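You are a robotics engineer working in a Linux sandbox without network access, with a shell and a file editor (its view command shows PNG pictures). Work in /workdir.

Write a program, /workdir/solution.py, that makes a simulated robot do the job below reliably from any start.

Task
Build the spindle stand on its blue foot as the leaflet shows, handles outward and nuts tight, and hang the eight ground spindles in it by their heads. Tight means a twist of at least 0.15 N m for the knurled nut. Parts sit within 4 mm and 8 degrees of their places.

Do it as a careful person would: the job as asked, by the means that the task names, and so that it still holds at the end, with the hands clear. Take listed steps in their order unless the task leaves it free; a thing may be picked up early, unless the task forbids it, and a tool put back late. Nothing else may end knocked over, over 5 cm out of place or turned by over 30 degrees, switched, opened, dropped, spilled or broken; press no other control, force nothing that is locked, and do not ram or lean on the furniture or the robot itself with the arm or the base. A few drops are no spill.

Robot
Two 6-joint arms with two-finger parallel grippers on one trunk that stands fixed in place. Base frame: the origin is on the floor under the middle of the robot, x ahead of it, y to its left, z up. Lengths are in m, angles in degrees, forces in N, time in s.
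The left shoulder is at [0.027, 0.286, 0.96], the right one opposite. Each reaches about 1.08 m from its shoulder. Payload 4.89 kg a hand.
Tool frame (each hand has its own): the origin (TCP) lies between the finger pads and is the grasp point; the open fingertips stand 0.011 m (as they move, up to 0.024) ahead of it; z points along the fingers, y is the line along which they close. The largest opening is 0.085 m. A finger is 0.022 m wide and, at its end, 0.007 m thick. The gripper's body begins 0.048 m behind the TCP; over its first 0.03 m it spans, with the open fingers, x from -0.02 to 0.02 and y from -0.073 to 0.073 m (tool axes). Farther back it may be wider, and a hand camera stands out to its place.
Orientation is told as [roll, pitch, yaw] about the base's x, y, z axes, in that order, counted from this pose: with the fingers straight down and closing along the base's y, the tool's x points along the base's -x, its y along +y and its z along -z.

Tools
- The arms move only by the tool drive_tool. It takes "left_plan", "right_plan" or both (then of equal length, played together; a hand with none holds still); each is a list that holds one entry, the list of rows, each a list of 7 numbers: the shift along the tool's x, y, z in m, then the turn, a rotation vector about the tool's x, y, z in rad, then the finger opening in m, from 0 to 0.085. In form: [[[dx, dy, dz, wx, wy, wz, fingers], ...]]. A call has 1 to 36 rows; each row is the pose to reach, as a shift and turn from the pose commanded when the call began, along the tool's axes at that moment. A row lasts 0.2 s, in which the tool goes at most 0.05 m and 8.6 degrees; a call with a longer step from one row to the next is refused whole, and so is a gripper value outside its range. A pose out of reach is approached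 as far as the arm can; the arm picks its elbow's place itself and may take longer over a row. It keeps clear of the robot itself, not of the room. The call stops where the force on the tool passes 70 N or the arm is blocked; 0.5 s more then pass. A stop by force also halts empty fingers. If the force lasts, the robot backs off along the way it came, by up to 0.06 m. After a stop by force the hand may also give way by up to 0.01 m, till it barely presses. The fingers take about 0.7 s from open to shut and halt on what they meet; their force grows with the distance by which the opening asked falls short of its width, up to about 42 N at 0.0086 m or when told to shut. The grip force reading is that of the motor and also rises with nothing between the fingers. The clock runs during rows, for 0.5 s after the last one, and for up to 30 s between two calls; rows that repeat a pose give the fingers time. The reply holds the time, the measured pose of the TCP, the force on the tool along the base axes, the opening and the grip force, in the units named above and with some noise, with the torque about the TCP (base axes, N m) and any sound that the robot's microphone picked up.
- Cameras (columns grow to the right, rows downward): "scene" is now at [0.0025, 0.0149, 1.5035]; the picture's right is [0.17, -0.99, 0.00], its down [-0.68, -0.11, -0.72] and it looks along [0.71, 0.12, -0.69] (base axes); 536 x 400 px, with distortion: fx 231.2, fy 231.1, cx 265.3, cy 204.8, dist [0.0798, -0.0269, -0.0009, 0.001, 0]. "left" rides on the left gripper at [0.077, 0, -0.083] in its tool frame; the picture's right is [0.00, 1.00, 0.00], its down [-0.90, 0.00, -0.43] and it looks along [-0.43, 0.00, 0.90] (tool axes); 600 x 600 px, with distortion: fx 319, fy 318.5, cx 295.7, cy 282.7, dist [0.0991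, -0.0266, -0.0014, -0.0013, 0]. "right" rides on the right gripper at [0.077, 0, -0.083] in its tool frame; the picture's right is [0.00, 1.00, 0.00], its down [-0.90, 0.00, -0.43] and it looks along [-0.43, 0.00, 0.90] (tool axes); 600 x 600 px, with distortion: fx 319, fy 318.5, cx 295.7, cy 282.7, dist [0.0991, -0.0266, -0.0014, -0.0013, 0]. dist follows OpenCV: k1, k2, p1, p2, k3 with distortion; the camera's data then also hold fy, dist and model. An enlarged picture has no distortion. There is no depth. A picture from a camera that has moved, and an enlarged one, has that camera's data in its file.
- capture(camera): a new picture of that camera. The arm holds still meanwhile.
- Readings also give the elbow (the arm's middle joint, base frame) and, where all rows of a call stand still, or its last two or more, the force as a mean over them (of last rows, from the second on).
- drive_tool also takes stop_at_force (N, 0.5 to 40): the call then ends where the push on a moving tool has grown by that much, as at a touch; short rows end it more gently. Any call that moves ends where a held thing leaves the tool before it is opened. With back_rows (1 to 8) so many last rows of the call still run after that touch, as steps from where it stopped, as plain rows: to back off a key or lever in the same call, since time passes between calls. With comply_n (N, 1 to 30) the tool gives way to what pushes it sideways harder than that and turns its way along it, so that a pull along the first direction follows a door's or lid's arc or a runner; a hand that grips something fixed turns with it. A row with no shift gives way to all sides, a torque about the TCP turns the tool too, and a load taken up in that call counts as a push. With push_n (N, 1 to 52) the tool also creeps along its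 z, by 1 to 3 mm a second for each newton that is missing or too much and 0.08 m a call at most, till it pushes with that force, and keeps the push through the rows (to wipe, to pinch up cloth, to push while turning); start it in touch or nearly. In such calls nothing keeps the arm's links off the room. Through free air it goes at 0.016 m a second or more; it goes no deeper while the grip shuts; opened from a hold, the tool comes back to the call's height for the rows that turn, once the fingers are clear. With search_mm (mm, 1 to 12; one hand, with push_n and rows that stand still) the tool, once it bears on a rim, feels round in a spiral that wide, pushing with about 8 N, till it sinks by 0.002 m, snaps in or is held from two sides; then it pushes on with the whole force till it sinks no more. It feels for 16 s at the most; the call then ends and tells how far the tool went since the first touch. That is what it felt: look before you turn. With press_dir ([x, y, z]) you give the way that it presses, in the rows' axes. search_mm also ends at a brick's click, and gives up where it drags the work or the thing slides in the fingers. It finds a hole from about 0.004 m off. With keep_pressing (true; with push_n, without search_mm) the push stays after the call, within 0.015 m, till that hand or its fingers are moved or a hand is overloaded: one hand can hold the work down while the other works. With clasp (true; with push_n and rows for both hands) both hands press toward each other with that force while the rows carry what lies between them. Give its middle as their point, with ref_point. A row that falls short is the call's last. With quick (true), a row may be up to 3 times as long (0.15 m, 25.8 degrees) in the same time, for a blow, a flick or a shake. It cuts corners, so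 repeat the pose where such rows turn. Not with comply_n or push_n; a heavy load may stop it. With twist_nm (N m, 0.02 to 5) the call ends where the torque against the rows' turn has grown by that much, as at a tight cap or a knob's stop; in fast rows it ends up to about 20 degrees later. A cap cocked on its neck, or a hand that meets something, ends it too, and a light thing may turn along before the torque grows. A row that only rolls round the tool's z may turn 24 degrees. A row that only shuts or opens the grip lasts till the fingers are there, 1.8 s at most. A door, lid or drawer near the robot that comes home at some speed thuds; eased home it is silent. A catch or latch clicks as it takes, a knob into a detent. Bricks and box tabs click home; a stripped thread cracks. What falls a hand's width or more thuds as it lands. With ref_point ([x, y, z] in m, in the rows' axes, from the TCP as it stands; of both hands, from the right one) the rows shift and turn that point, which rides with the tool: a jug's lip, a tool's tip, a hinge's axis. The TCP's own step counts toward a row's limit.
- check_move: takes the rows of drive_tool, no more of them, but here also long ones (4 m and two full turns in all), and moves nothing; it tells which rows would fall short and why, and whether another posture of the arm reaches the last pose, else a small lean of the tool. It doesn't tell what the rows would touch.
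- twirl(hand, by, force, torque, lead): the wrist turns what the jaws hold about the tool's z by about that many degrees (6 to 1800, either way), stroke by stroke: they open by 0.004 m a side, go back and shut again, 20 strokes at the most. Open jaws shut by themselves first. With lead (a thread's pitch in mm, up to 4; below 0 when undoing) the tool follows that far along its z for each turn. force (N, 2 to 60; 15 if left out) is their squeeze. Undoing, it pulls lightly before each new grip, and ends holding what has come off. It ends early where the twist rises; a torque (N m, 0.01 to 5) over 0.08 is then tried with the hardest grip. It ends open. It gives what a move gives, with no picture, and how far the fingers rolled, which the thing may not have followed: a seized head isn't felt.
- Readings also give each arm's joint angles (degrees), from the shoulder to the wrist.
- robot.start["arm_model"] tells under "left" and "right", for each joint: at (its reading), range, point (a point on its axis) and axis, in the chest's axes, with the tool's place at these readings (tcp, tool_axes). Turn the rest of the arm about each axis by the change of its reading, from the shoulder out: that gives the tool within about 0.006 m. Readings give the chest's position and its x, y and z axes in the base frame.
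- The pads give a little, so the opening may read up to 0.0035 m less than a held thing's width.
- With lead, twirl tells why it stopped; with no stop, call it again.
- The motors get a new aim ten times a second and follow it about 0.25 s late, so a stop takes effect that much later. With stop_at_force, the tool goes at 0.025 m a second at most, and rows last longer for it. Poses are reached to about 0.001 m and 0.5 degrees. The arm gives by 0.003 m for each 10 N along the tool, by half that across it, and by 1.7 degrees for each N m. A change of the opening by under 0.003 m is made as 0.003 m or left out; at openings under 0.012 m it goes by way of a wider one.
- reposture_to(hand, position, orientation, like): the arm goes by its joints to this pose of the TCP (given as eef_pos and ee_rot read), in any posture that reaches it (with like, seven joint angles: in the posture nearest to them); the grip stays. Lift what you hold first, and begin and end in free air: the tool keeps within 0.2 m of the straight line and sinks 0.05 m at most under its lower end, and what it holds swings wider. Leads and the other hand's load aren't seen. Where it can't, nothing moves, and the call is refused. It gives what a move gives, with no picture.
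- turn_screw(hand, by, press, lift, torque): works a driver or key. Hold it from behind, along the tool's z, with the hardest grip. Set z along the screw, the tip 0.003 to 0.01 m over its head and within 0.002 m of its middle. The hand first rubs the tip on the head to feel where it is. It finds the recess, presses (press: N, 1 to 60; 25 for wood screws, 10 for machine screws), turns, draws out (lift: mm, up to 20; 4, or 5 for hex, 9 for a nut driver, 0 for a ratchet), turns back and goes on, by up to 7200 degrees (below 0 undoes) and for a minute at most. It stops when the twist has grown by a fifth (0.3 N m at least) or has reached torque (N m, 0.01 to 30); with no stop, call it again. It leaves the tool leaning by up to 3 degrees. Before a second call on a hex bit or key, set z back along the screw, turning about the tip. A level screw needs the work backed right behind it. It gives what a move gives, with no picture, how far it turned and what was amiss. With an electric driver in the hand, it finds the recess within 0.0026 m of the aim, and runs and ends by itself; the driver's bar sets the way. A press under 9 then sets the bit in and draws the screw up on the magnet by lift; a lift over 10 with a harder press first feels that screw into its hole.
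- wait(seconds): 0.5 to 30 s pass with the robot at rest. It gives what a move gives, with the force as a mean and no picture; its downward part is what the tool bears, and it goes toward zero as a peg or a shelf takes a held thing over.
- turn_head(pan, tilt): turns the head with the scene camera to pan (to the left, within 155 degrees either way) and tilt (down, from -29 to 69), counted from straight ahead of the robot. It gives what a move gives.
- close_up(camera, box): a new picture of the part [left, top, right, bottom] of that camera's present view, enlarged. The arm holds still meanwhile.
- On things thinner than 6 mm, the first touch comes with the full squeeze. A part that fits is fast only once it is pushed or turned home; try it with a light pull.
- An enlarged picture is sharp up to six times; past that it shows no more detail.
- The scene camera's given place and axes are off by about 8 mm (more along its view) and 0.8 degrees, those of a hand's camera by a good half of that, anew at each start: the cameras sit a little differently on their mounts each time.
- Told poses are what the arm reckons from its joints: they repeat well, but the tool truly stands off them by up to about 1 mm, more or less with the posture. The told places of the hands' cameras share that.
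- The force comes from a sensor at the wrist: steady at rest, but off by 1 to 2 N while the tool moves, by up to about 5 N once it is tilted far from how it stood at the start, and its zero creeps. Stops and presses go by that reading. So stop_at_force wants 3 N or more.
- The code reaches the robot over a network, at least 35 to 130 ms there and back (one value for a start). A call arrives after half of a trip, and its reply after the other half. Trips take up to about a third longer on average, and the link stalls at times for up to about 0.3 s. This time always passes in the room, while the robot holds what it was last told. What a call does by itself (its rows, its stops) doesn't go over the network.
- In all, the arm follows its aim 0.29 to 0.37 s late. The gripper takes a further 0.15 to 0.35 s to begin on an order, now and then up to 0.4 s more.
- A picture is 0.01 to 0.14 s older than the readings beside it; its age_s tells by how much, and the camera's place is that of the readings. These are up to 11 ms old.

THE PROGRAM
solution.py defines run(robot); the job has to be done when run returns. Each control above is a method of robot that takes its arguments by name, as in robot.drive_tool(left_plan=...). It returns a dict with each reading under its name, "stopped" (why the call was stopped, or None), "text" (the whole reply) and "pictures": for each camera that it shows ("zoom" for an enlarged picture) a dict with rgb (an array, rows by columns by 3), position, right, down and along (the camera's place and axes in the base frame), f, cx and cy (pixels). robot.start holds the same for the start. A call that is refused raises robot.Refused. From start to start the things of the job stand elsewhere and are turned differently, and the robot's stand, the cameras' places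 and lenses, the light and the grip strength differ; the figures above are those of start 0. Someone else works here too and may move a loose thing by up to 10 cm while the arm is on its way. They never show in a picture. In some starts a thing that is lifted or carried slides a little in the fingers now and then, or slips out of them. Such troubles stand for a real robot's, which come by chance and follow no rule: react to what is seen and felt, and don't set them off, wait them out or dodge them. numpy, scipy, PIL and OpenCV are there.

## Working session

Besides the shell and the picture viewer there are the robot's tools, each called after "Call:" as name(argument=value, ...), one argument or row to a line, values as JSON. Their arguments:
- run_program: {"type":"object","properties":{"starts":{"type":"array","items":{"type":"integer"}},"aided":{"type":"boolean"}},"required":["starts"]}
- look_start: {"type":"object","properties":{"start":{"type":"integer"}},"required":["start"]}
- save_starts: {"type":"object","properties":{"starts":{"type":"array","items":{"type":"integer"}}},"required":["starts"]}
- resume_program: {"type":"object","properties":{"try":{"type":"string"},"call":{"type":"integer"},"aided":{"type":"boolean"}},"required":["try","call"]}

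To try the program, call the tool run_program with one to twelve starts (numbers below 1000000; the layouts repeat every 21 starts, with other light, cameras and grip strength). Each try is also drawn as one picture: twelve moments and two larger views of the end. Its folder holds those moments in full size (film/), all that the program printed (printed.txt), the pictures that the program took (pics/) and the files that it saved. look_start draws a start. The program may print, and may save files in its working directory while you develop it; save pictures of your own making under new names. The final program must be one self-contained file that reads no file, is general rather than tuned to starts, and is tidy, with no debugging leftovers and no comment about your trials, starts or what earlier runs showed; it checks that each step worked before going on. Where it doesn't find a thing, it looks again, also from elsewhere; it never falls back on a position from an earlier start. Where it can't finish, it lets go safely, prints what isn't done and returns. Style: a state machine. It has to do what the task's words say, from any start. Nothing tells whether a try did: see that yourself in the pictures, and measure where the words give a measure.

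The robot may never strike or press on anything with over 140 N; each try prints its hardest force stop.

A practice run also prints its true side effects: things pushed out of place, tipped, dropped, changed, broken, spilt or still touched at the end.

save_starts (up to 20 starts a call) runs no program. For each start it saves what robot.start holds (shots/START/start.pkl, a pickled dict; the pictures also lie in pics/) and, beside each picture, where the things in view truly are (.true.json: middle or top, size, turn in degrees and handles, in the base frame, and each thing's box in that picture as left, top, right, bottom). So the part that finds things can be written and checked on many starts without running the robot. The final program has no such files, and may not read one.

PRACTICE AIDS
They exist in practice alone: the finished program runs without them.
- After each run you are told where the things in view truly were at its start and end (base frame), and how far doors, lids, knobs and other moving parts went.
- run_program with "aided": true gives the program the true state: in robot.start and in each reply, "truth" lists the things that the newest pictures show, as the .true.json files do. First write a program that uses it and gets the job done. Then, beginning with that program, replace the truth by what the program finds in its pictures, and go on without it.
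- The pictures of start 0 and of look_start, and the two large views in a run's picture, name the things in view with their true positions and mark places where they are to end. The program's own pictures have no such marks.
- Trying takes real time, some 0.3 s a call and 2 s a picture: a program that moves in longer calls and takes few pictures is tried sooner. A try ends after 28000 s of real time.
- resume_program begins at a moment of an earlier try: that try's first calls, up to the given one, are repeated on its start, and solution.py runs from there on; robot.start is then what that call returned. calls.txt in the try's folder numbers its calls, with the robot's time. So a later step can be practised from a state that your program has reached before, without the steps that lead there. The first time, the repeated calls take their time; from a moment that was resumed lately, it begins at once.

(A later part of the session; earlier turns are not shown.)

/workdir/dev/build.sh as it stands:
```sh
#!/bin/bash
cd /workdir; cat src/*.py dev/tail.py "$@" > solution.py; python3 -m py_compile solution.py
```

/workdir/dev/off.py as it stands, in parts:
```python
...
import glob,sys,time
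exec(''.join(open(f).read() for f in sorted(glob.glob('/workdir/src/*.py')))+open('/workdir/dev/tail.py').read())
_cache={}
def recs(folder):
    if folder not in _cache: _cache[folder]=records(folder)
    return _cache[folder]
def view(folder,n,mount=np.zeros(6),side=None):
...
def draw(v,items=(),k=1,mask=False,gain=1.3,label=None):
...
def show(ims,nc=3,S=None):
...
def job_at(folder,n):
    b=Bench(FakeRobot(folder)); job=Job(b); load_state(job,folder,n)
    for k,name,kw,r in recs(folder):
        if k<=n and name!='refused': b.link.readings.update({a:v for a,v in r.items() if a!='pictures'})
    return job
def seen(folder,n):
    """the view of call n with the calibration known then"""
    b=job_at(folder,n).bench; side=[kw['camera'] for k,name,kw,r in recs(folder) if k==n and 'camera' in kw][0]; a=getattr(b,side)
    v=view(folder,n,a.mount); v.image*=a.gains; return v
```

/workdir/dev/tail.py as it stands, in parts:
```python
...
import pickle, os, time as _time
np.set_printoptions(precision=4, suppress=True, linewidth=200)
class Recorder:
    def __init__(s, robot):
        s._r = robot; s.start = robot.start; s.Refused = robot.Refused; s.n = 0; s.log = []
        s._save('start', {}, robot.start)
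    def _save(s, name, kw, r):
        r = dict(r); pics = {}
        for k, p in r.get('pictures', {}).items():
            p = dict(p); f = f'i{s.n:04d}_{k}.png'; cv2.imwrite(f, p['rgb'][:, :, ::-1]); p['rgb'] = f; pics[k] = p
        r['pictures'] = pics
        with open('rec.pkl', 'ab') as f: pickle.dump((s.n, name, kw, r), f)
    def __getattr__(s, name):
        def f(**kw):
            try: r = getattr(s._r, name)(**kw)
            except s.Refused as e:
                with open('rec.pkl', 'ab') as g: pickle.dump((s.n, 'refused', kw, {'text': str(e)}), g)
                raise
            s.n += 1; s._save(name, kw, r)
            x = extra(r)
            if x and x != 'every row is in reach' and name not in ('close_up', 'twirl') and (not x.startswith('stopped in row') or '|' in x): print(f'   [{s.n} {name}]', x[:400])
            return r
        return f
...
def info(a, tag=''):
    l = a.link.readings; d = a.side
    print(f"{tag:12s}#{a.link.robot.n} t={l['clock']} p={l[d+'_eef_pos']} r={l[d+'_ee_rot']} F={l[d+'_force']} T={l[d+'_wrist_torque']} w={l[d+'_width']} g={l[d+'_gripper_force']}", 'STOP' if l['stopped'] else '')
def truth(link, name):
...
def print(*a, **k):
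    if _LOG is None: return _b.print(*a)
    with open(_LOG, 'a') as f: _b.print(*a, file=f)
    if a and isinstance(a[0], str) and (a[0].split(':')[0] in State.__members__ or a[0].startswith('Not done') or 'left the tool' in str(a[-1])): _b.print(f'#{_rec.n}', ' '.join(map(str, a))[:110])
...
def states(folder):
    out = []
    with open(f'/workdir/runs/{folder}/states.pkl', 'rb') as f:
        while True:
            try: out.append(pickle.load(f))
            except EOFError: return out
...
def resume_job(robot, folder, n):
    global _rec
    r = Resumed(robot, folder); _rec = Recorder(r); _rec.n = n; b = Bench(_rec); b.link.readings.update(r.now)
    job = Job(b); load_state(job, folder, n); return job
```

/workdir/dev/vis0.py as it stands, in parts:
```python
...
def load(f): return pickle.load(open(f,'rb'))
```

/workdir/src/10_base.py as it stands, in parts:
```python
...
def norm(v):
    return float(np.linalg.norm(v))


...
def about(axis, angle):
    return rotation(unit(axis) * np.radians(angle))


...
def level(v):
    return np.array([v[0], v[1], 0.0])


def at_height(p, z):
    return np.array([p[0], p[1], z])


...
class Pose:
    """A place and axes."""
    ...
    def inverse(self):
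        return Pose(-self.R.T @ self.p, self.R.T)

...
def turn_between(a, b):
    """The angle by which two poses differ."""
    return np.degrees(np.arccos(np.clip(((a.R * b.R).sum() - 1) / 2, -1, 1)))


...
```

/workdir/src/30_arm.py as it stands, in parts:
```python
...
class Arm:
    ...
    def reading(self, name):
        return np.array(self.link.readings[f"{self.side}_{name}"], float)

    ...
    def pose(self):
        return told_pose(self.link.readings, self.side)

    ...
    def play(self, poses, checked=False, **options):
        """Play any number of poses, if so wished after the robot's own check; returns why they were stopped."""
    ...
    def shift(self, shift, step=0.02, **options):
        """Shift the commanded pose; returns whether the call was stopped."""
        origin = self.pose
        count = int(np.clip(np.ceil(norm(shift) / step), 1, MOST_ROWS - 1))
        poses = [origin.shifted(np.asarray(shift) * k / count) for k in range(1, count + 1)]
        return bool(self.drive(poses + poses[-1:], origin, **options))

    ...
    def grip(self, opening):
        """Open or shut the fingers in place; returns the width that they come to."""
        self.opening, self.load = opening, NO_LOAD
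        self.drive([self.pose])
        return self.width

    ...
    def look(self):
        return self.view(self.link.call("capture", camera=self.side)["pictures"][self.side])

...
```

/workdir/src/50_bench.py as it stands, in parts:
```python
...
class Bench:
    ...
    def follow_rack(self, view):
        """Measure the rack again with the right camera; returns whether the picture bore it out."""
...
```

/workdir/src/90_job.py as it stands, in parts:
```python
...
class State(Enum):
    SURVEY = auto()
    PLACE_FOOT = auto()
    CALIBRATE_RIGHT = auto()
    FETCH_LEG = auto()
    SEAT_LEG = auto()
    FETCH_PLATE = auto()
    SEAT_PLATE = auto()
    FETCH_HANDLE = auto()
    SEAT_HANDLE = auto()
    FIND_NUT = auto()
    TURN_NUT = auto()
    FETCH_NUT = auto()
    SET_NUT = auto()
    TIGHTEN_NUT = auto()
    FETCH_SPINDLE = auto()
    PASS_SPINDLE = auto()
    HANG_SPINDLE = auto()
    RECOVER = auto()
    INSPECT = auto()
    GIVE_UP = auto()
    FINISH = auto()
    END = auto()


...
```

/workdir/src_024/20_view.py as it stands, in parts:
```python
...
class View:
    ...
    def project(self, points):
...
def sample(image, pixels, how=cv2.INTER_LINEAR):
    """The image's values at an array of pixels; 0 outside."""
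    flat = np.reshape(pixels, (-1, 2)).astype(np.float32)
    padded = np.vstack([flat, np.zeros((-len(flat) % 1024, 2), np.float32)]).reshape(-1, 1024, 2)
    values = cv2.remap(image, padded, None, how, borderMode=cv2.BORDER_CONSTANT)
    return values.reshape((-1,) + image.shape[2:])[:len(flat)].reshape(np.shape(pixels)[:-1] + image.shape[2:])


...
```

```bash
cd /workdir && cat > dev/x1.py <<'E'
def run(robot):
    job = resume_job(robot, '025_start47', 373); b = job.bench; a = b.left
    a.opening = 0.032
    def roll(deg, step, **o):
        p = a.pose; n = int(np.ceil(abs(deg)/step))
        s = a.play([p @ Pose([0,0,0], about(Z, deg*k/n)) for k in range(1,n+1)] + [p @ Pose([0,0,0], about(Z, deg))]*1, **o)
        return bool(s), round(turn_between(p, a.pose), 1)
    def nut():
        a.look()
        return [(t['centre'], t['yaw']) for t in b.link.readings['truth'] if 'nut' in t['name'] and norm(level(np.array(t['centre']) - a.pose.p)) < 0.02]
    print('nut', nut()); print([t for t in b.link.readings['truth'] if 'nut' in t['name']][:1])
    roll(-100, 8)
    for tw in (0.02, 0.03, 0.05, 0.08):
        print('free', tw, roll(20, 1.5, twist_nm=tw), roll(-20, 1.5, twist_nm=tw))
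    for tw in (0.06, 0.1, 0.13, 0.16, 0.19, 0.22, 0.3):
        a.grip(0); r = roll(-25, 1.5, twist_nm=tw); a.grip(0.032); print('undo', tw, r, nut(), a.reading('joint angles')[6])
        if not r[0]: break
    roll(-20, 8)
    for tw in (0.06, 0.08, 0.1, 0.12, 0.14, 0.16, 0.18, 0.2, 0.22, 0.24, 0.24, 0.26, 0.3, 0.3):
        a.grip(0); r = roll(45, 1.5, twist_nm=tw); T = a.reading('wrist_torque'); a.grip(0.032); print('do', tw, r, T, nut(), a.reading('joint angles')[6])
        if a.reading('joint angles')[6] < -100: roll(-90, 8)
    a.shift(0.04*Z)
E
dev/build.sh dev/x1.py; grep -h "twirled" runs/02[45]_start*/log.txt | grep -v "None\|asked for" | cut -c1-220 | head -20; for s in 42 43 44 45 46 47 48 50 51 53 58; do python3 - <<E
exec(open('/workdir/dev/tail.py').read().split('class Recorder')[0].replace('np.set_printoptions','str; dict'))
import pickle
m=[0,0]
with open('/workdir/runs/025_start$s/rec.pkl','rb') as f:
    while True:
        try: r=pickle.load(f)[3]
        except EOFError: break
        for i,k in enumerate(('left','right')):
            if r.get(k+'_width',0)>0.02 and r.get(k+'_width',0)<0.0235: m[i]=max(m[i],r.get(k+'_gripper_force',0))
print($s,m)
E
done
```

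```text
#325 twirled 645.0 it turns too hard, or the strokes slip, at about 0.28 N m [ 2.1855  3.1657 17.9523]
#385 twirled 371.0 it turns too hard, or the strokes slip, at about 0.29 N m [ 1.034   2.3047 19.2523]
#476 twirled 369.0 it turns too hard, or the strokes slip, at about 0.27 N m [ 0.2066  2.7531 15.1523]
#343 twirled 625.0 it turns too hard, or the strokes slip, at about 0.27 N m [ 1.3704  1.4204 17.2214]
#405 twirled 214.0 it turns too hard, or the strokes slip, at about 0.26 N m [ 0.8078  1.448  17.6214]
#442 twirled 542.0 it turns too hard, or the strokes slip, at about 0.25 N m [ 1.7177  0.9114 19.4214]
#506 twirled 419.0 it turns too hard, or the strokes slip, at about 0.26 N m [ 1.4367  0.0113 18.7214]
42 [29.4, 29.1]
43 [33.3, 33.2]
44 [37.4, 37.1]
45 [22.6, 0]
46 [36.6, 36.1]
47 [23.4, 22.8]
48 [38.6, 38.3]
50 [20.3, 20.4]
51 [37.3, 37.4]
53 [26.1, 0]
58 [30.4, 30.3]
```

Call:
resume_program(
  try="025_start47",
  call=373,
  aided=true,
)

```text
start 47: the program ran to its end; ended at 1160 s after 90 calls; force stops 0; side effects: none; picture: runs/027_start47/film.png
truly, at the start (base frame, m): stand foot middle [0.824, 0.244, 0.757], turned 16.0 degrees; hole plate middle [0.894, 0.516, 0.775], turned -94.0 degrees; lifting handle middle [0.667, 0.63, 0.753], turned -6.0 degrees; lifting handle middle [0.787, 0.509, 0.754], turned 177.0 degrees; stand leg middle [0.765, 0.01, 0.83], turned -90.0 degrees; stand leg middle [0.765, -0.05, 0.83], turned -90.0 degrees; stand leg middle [0.765, -0.11, 0.83], turned -90.0 degrees; stand leg middle [0.765, -0.17, 0.83], turned -90.0 degrees; ground spindle middle [0.885, 0.032, 0.772], turned -90.0 degrees; ground spindle middle [0.885, 0.0, 0.772], turned -90.0 degrees; ground spindle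 middle [0.885, -0.032, 0.772], turned -90.0 degrees; ground spindle middle [0.885, -0.064, 0.772], turned -90.0 degrees; ground spindle middle [0.885, -0.096, 0.772], turned -90.0 degrees; ground spindle middle [0.885, -0.128, 0.772], turned -90.0 degrees; ground spindle middle [0.885, -0.16, 0.772], turned -90.0 degrees; ground spindle middle [0.885, -0.192, 0.772], turned -90.0 degrees
truly, at the end (base frame, m): stand foot middle [0.744, 0.222, 0.757], turned 88.0 degrees; hole plate middle [0.744, 0.222, 0.877], turned -92.0 degrees; lifting handle middle [0.747, 0.333, 0.884], turned 87.0 degrees; lifting handle middle [0.74, 0.112, 0.884], turned -92.0 degrees; stand leg middle [0.79, 0.125, 0.824], turned -4.0 degrees; stand leg middle [0.697, 0.318, 0.824], turned -2.0 degrees; stand leg middle [0.69, 0.129, 0.824], turned -92.0 degrees; ground spindle middle [0.885, 0.032, 0.772], turned -90.0 degrees; ground spindle middle [0.885, 0.0, 0.772], turned -90.0 degrees; ground spindle middle [0.885, -0.032, 0.772], turned -90.0 degrees; ground spindle middle [0.885, -0.064, 0.772], turned -90.0 degrees; ground spindle middle [0.885, -0.096, 0.772], turned -90.0 degrees; ground spindle middle [0.885, -0.128, 0.772], turned -90.0 degrees; ground spindle middle [0.885, -0.16, 0.772], turned -90.0 degrees; ground spindle middle [0.885, -0.192, 0.772], turned -90.0 degrees; knurled nut middle [0.797, 0.315, 0.897], turned 40.0 degrees
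```

```bash
cd /workdir && cut -c1-260 runs/027_start47/log.txt | head -70
```

```text
nut [([0.79, 0.125, 0.897], -157.0)]
[{'name': 'knurled nut', 'centre': [0.79, 0.125, 0.897], 'size': [0.022, 0.022, 0.016], 'yaw': -157.0, 'tilt': 0, 'foot_top_z': [0.889, 0.905]}]
free 0.02 (False, np.float64(19.7)) (True, np.float64(8.0))
free 0.03 (False, np.float64(19.9)) (False, np.float64(19.8))
free 0.05 (False, np.float64(19.7)) (False, np.float64(19.7))
free 0.08 (False, np.float64(20.1)) (False, np.float64(20.2))
undo 0.06 (True, np.float64(0.2)) [([0.79, 0.125, 0.897], -157.0)] -61.7
undo 0.1 (True, np.float64(0.2)) [([0.79, 0.125, 0.897], -157.0)] -61.5
undo 0.13 (True, np.float64(0.3)) [([0.79, 0.125, 0.897], -156.0)] -61.2
undo 0.16 (True, np.float64(0.7)) [([0.79, 0.125, 0.897], -156.0)] -60.6
undo 0.19 (False, np.float64(24.6)) [([0.79, 0.125, 0.897], -156.0)] -35.4
do 0.06 (True, np.float64(0.2)) [ 0.11 -0.02 -0.02] [([0.79, 0.125, 0.897], -156.0)] -15.8
do 0.08 (True, np.float64(0.3)) [ 0.1  -0.04 -0.07] [([0.79, 0.125, 0.897], -156.0)] -15.9
do 0.1 (True, np.float64(0.4)) [ 0.09 -0.03 -0.05] [([0.79, 0.125, 0.897], -156.0)] -16.2
do 0.12 (True, np.float64(0.3)) [ 0.11 -0.03 -0.03] [([0.79, 0.125, 0.897], -156.0)] -16.3
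do 0.14 (True, np.float64(0.3)) [ 0.11 -0.04 -0.05] [([0.79, 0.125, 0.897], -156.0)] -16.6
do 0.16 (True, np.float64(1.1)) [ 0.1  -0.03 -0.08] [([0.79, 0.125, 0.897], -156.0)] -17.7
do 0.18 (True, np.float64(22.9)) [ 0.08  0.04 -0.07] [([0.79, 0.125, 0.897], -156.0)] -39.9
do 0.2 (True, np.float64(1.7)) [ 0.09 -0.04 -0.03] [([0.79, 0.125, 0.897], -156.0)] -41.6
do 0.22 (True, np.float64(1.1)) [ 0.16 -0.05 -0.01] [([0.79, 0.125, 0.897], -156.0)] -42.6
do 0.24 (False, np.float64(44.9)) [ 0.15 -0.03  0.13] [([0.79, 0.125, 0.897], -157.0)] -87.5
do 0.24 (False, np.float64(44.7)) [ 0.1  -0.03  0.14] [([0.79, 0.125, 0.897], -158.0)] -132.7
do 0.26 (False, np.float64(44.7)) [ 0.17 -0.09  0.11] [([0.79, 0.125, 0.897], -159.0)] -87.8
do 0.3 (False, np.float64(44.6)) [ 0.11 -0.02  0.14] [([0.79, 0.125, 0.897], -159.0)] -132.4
do 0.3 (False, np.float64(44.9)) [ 0.07 -0.03  0.13] [([0.79, 0.125, 0.897], -160.0)] -87.6
```

```bash
cd /workdir && for s in 42 45 46 47 49 50 53; do echo "-- $s"; grep -h "pinched\|tipped\|lifted\|left the tool\|plate in hand" runs/025_start$s/log.txt | cut -c1-200 | head -9; done
```

```text
-- 42
#207 pinched 0.024 0.0265 [0.3 0.3 5.9] [ 0.04 -0.71 -0.03]
#208 tipped 0.0064 [ 0.9 -0.4  2.2] [-0.04 -0.4   0.04]
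#209 lifted 0.0061 [ 0.4 -0.8 -3.3] [0.02 0.08 0.05]
#218 plate in hand [-2.2967  1.9616  0.2824] 0.1225 0.3629 0.8182 0.0032
#220 plate in hand [-0.202  -0.8155  0.6097] 0.1032 0.2932 0.642 0.001
-- 45
#214 pinched 0.0242 0.0265 [-0.3 -0.4  4.3] [ 0.06 -0.31  0.1 ]
#215 tipped 0.0062 [1.2 0.3 2.9] [-0.08 -0.11  0.04]
#216 lifted 0.0059 [ 0.4  1.  -0.5] [-0.12  0.4  -0.01]
#225 plate in hand [-2.9108  2.2625 -0.4752] -0.3313 0.4132 0.9091 0.0043
#228 plate in hand [ 0.1396  0.1838 -0.1479] 0.1494 0.0488 0.9318 0.0005
-- 46
#183 pinched 0.0231 0.0265 [-3.   0.   2.7] [ 0.02 -1.33 -0.04]
#184 tipped 0.0064 [-1.5  1.  -2.7] [-0.02 -1.29 -0.14]
#185 lifted 0.0059 [-1.9  0.7 -8.1] [ 0.03 -0.75 -0.12]
#194 plate in hand [-2.5716  2.0371 -1.4805] -0.3192 0.0788 0.9091 0.0039
#196 plate in hand [-0.1889 -0.1147  0.2265] 0.181 0.2143 0.9205 0.0006
-- 47
#185 pinched 0.023 0.0265 [-2.2 -1.3  3.6] [ 0.09 -0.65  0.11]
#186 tipped 0.0064 [ 0.6 -1.7  0.1] [ 0.01 -0.55  0.18]
#187 lifted 0.0 [-1.3 -1.6 -0.5] [ 0.03 -0.13  0.19]
#235 pinched 0.0205 0.0265 [-2.9 -1.6  7.4] [ 0.07 -0.53  0.15]
#236 tipped 0.0061 [-1.5 -1.5 -2.4] [0.02 0.04 0.17]
#237 lifted 0.0061 [-1.1 -1.5 -3.2] [ 0.02 -0.02  0.14]
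#246 plate in hand [ 1.5372  2.1955 -1.4284] 1.766 0.8021 0.9034 0.0058
#251 plate in hand [ 0.459  -0.0554 -0.0749] 0.0939 0.333 0.8693 0.0006
-- 49
#180 pinched 0.0231 0.0265 [-0.5  1.5  6.9] [-0.18 -0.3  -0.17]
#181 tipped 0.0063 [1.8 2.2 4.3] [-0.12  0.14 -0.37]
#182 lifted 0.0 [1.3 2.3 2.5] [-0.09  0.43 -0.33]
-- 50
#171 pinched 0.0252 0.0265 [-0.9 -2.8  3.2] [ 0.24 -0.44  0.29]
#172 tipped 0.0065 [ 1.1 -2.3  0.8] [ 0.2  -0.31  0.54]
#173 lifted 0.006 [-0.4 -3.7 -2.6] [0.27 0.04 0.56]
#182 plate in hand [-2.2423 -0.4427 -0.2946] 0.2805 0.338 0.8239 0.0028
#184 plate in hand [-0.3033  0.0633 -0.3916] -0.192 0.0634 0.8068 0.0007
-- 53
#180 pinched 0.024 0.0265 [-2.5  2.1  4.3] [-0.35 -0.68 -0.17]
#181 tipped 0.0065 [-1.4  1.1  2.2] [-0.12 -0.44 -0.11]
#182 lifted 0.006 [-1.9  1.1 -1.2] [-0.11  0.12 -0.17]
#191 plate in hand [-4.4085  0.1814 -0.3695] -0.5098 0.4562 0.7784 0.0053
#196 plate in hand [-0.0423  0.9309  0.2157] -0.0333 0.1556 0.767 0.001
```

```bash
cd /workdir && python3 - <<'E'
exec(open('dev/off.py').read())
ims=[]
for f,n in (('025_start49',206),('025_start49',209),('024_start36',753),('024_start36',789),('024_start36',792),('022_start4',196)):
    try: ims.append(draw(view(f,n),gain=1.2,label=f'{f} {n}'))
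    except Exception as e: print(f,n,e)
show(ims,3)
E
```

```text
022_start4 196 'NoneType' object has no attribute 'image'
```

View /workdir/pics/m.png

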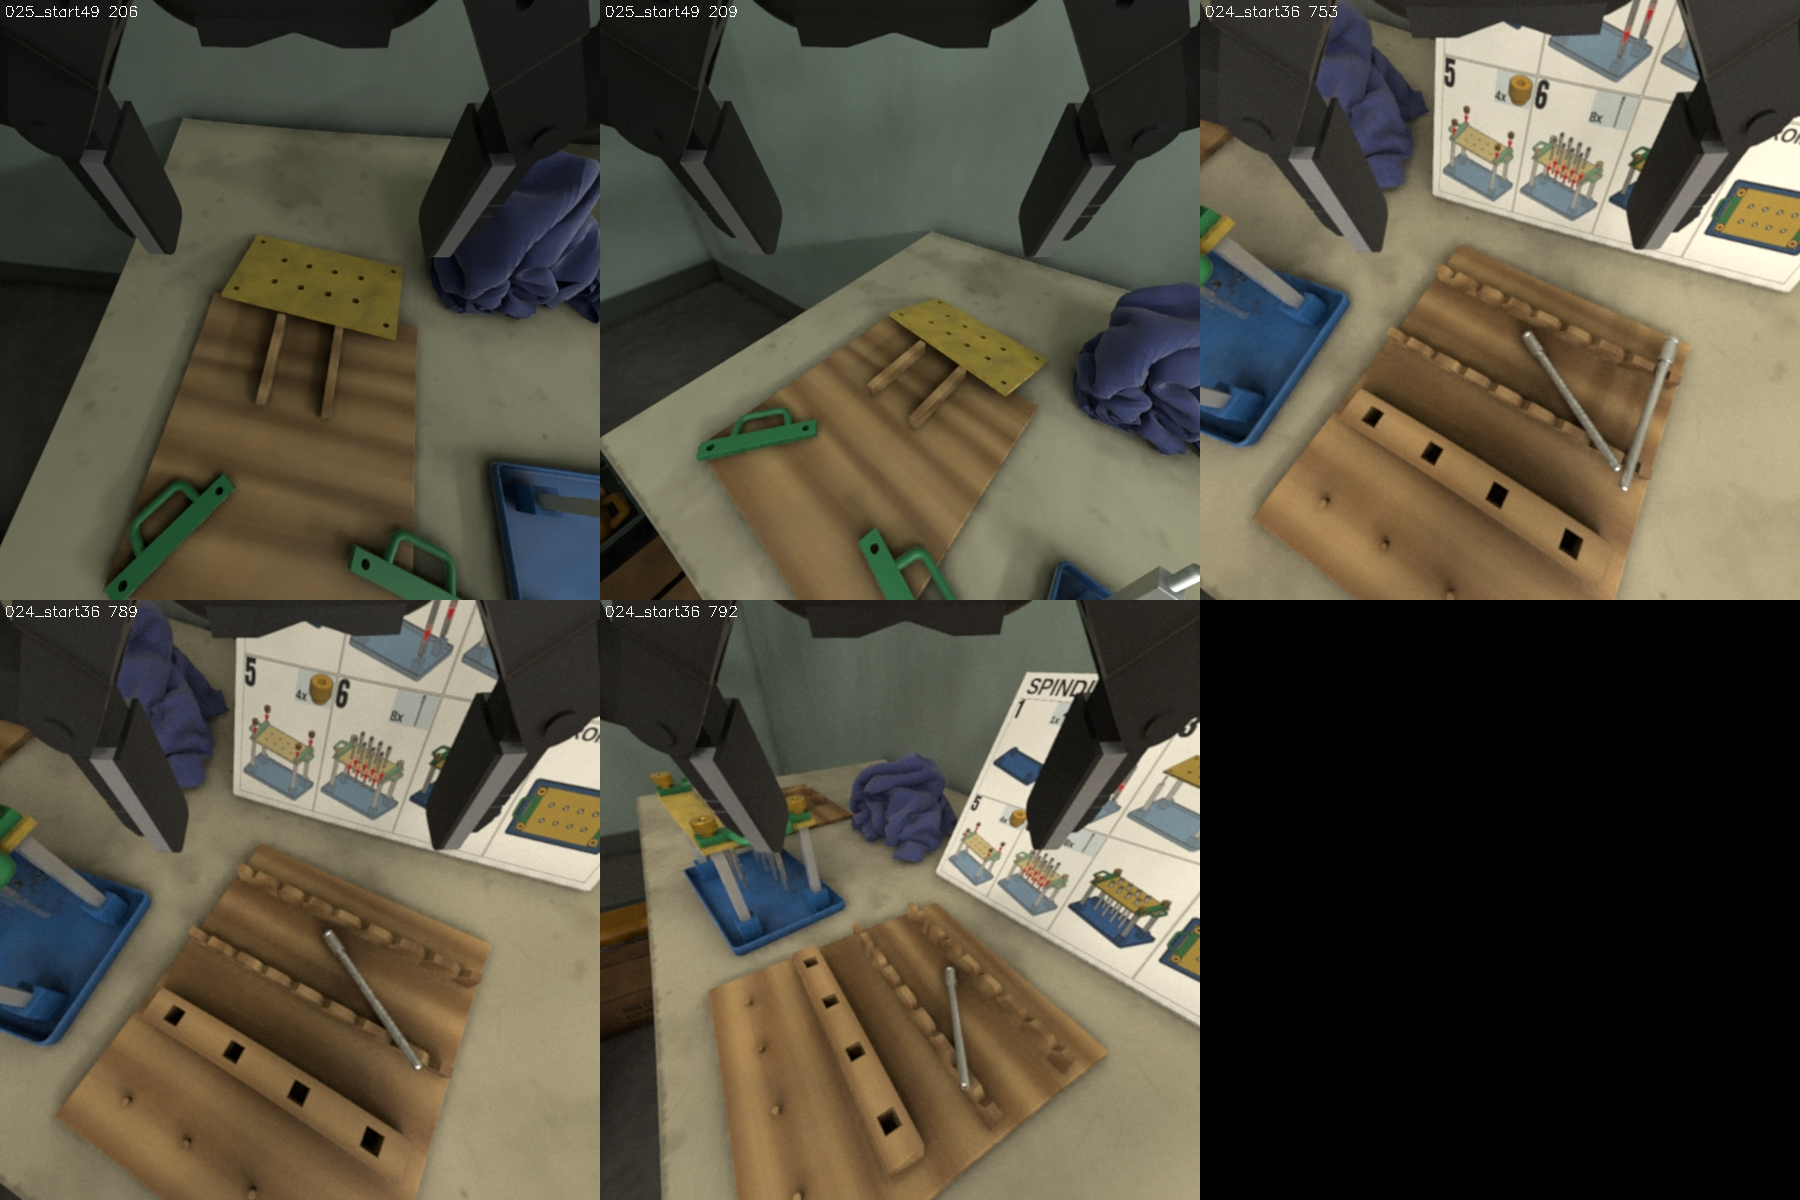

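```bash
cd /workdir && cat > dev/g1.py <<'E'
exec(open('dev/off.py').read())
f='025_start42'
ns=[k for k,name,kw,r in recs(f) if name=='capture' and kw['camera']=='right']
sts=states(f); last=[k for k,d in sts if d['job']['state'][1]=='FETCH_SPINDLE'][-1]
n=[k for k in ns if k>last][0]; print(n)
job=job_at(f,n); b=job.bench; v=seen(f,n); b.follow_rack(v)
def plan_img(v,frame,z,xr,yr,cell=0.0004):
    xs=np.arange(xr[1],xr[0],-cell); ys=np.arange(yr[1],yr[0],-cell)
    P=frame(np.stack(np.broadcast_arrays(xs[:,None],ys[None,:],z),-1))
    im=np.clip(sample(v.image,v.project(P))*1.3,0,255).astype(np.uint8).copy()
    for x in np.arange(np.ceil(xr[0]*50),xr[1]*50)/50:
        r=int((xr[1]-x)/cell); cv2.line(im,(0,r),(12,r),(255,255,0)); cv2.putText(im,f'{x*1000:.0f}',(14,r+4),0,0.4,(255,255,0))
    for y in np.arange(np.ceil(yr[0]*50),yr[1]*50)/50:
        c=int((yr[1]-y)/cell); cv2.line(im,(c,0),(c,12),(255,255,0)); cv2.putText(im,f'{y*1000:.0f}',(c-12,24),0,0.4,(255,255,0))
    return im
print(b.rack.inverse()(v.pose.p))
show([plan_img(v,b.rack,z,(-0.13,0.23),(-0.18,0.18)) for z in (0,0.024)],2)
E
python3 dev/g1.py
```

```text
703
#0 rack by block [-0.2495  0.2649  0.    ] 0.0764 0.7708
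[ 0.0157 -0.0195  0.3064]
```

View /workdir/pics/m.png

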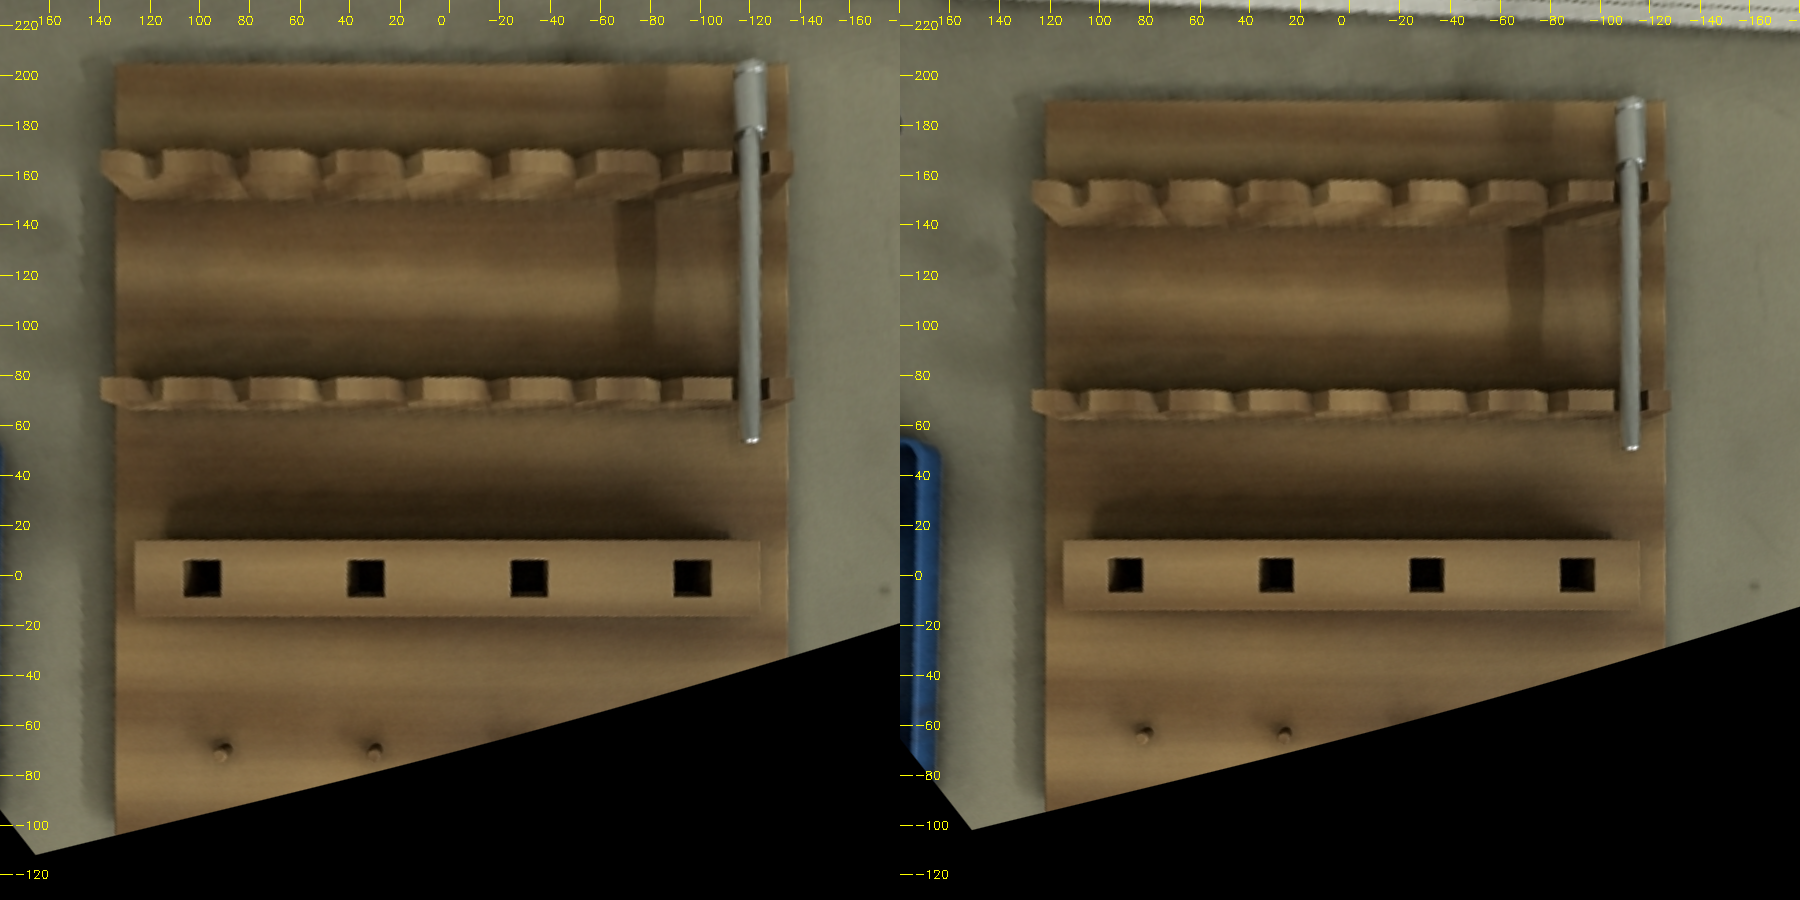

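```bash
cd /workdir && cat > dev/g2.py <<'E'
src=open('dev/g1.py').read().split("print(b.rack.inverse")[0]; exec(src)
first=[k for k,d in sts if d['job']['state'][1]=='FIND_NUT'][0]
n=[k for k in ns if k>first][0]; b=job_at(f,n).bench; v=seen(f,n); b.follow_rack(v)
ims=[plan_img(v,b.rack,0,(-0.16,0.2),(-0.18,0.18))]
ls=[k for k,name,kw,r in recs(f) if name=='capture' and kw['camera']=='left']
first=[k for k,d in sts if d['job']['state'][1]=='FETCH_HANDLE'][0]
n=[k for k in ls if k>first][0]; v=seen(f,n); b=job_at(f,n).bench
t=[t for t in recs(f)[0][3]['truth'] if 'plate' in t['name']][0]; print(t, v.pose.p, b.top, b.stand.p)
fr=Pose(at_height(t['centre'],b.top),about(Z,t['yaw']+90))
ims+= [plan_img(v,fr,z,(-0.34,0.11),(-0.225,0.225),0.0005) for z in (0.01,0.032)]
f='025_start49'; v=seen(f,206); b=job_at(f,206).bench
t=[t for t in recs(f)[0][3]['truth'] if 'plate' in t['name']][0]; print(t, v.pose.p)
fr=Pose(at_height(t['centre'],b.top),about(Z,t['yaw']+90))
ims+= [plan_img(v,fr,0.01,(-0.34,0.11),(-0.225,0.225),0.0005)]
show(ims,2)
E
python3 dev/g2.py
```

```text
703
#0 rack by block [-0.2495  0.2649  0.    ] 0.0764 0.7708
#0 rack by block [2.0775 1.876  0.    ] 0.0874 0.7917
{'name': 'hole plate', 'centre': [0.883, 0.45, 0.775], 'size': [0.216, 0.128, 0.006], 'yaw': -84.0, 'tilt': 0, 'foot_top_z': [0.772, 0.778]} [0.6598 0.4475 1.1114] 0.7379633226202518 [0.7441 0.1246 0.772 ]
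{'name': 'hole plate', 'centre': [0.9, 0.506, 0.775], 'size': [0.216, 0.128, 0.006], 'yaw': -95.0, 'tilt': 0, 'foot_top_z': [0.772, 0.778]} [0.7892 0.4935 1.124 ]
```

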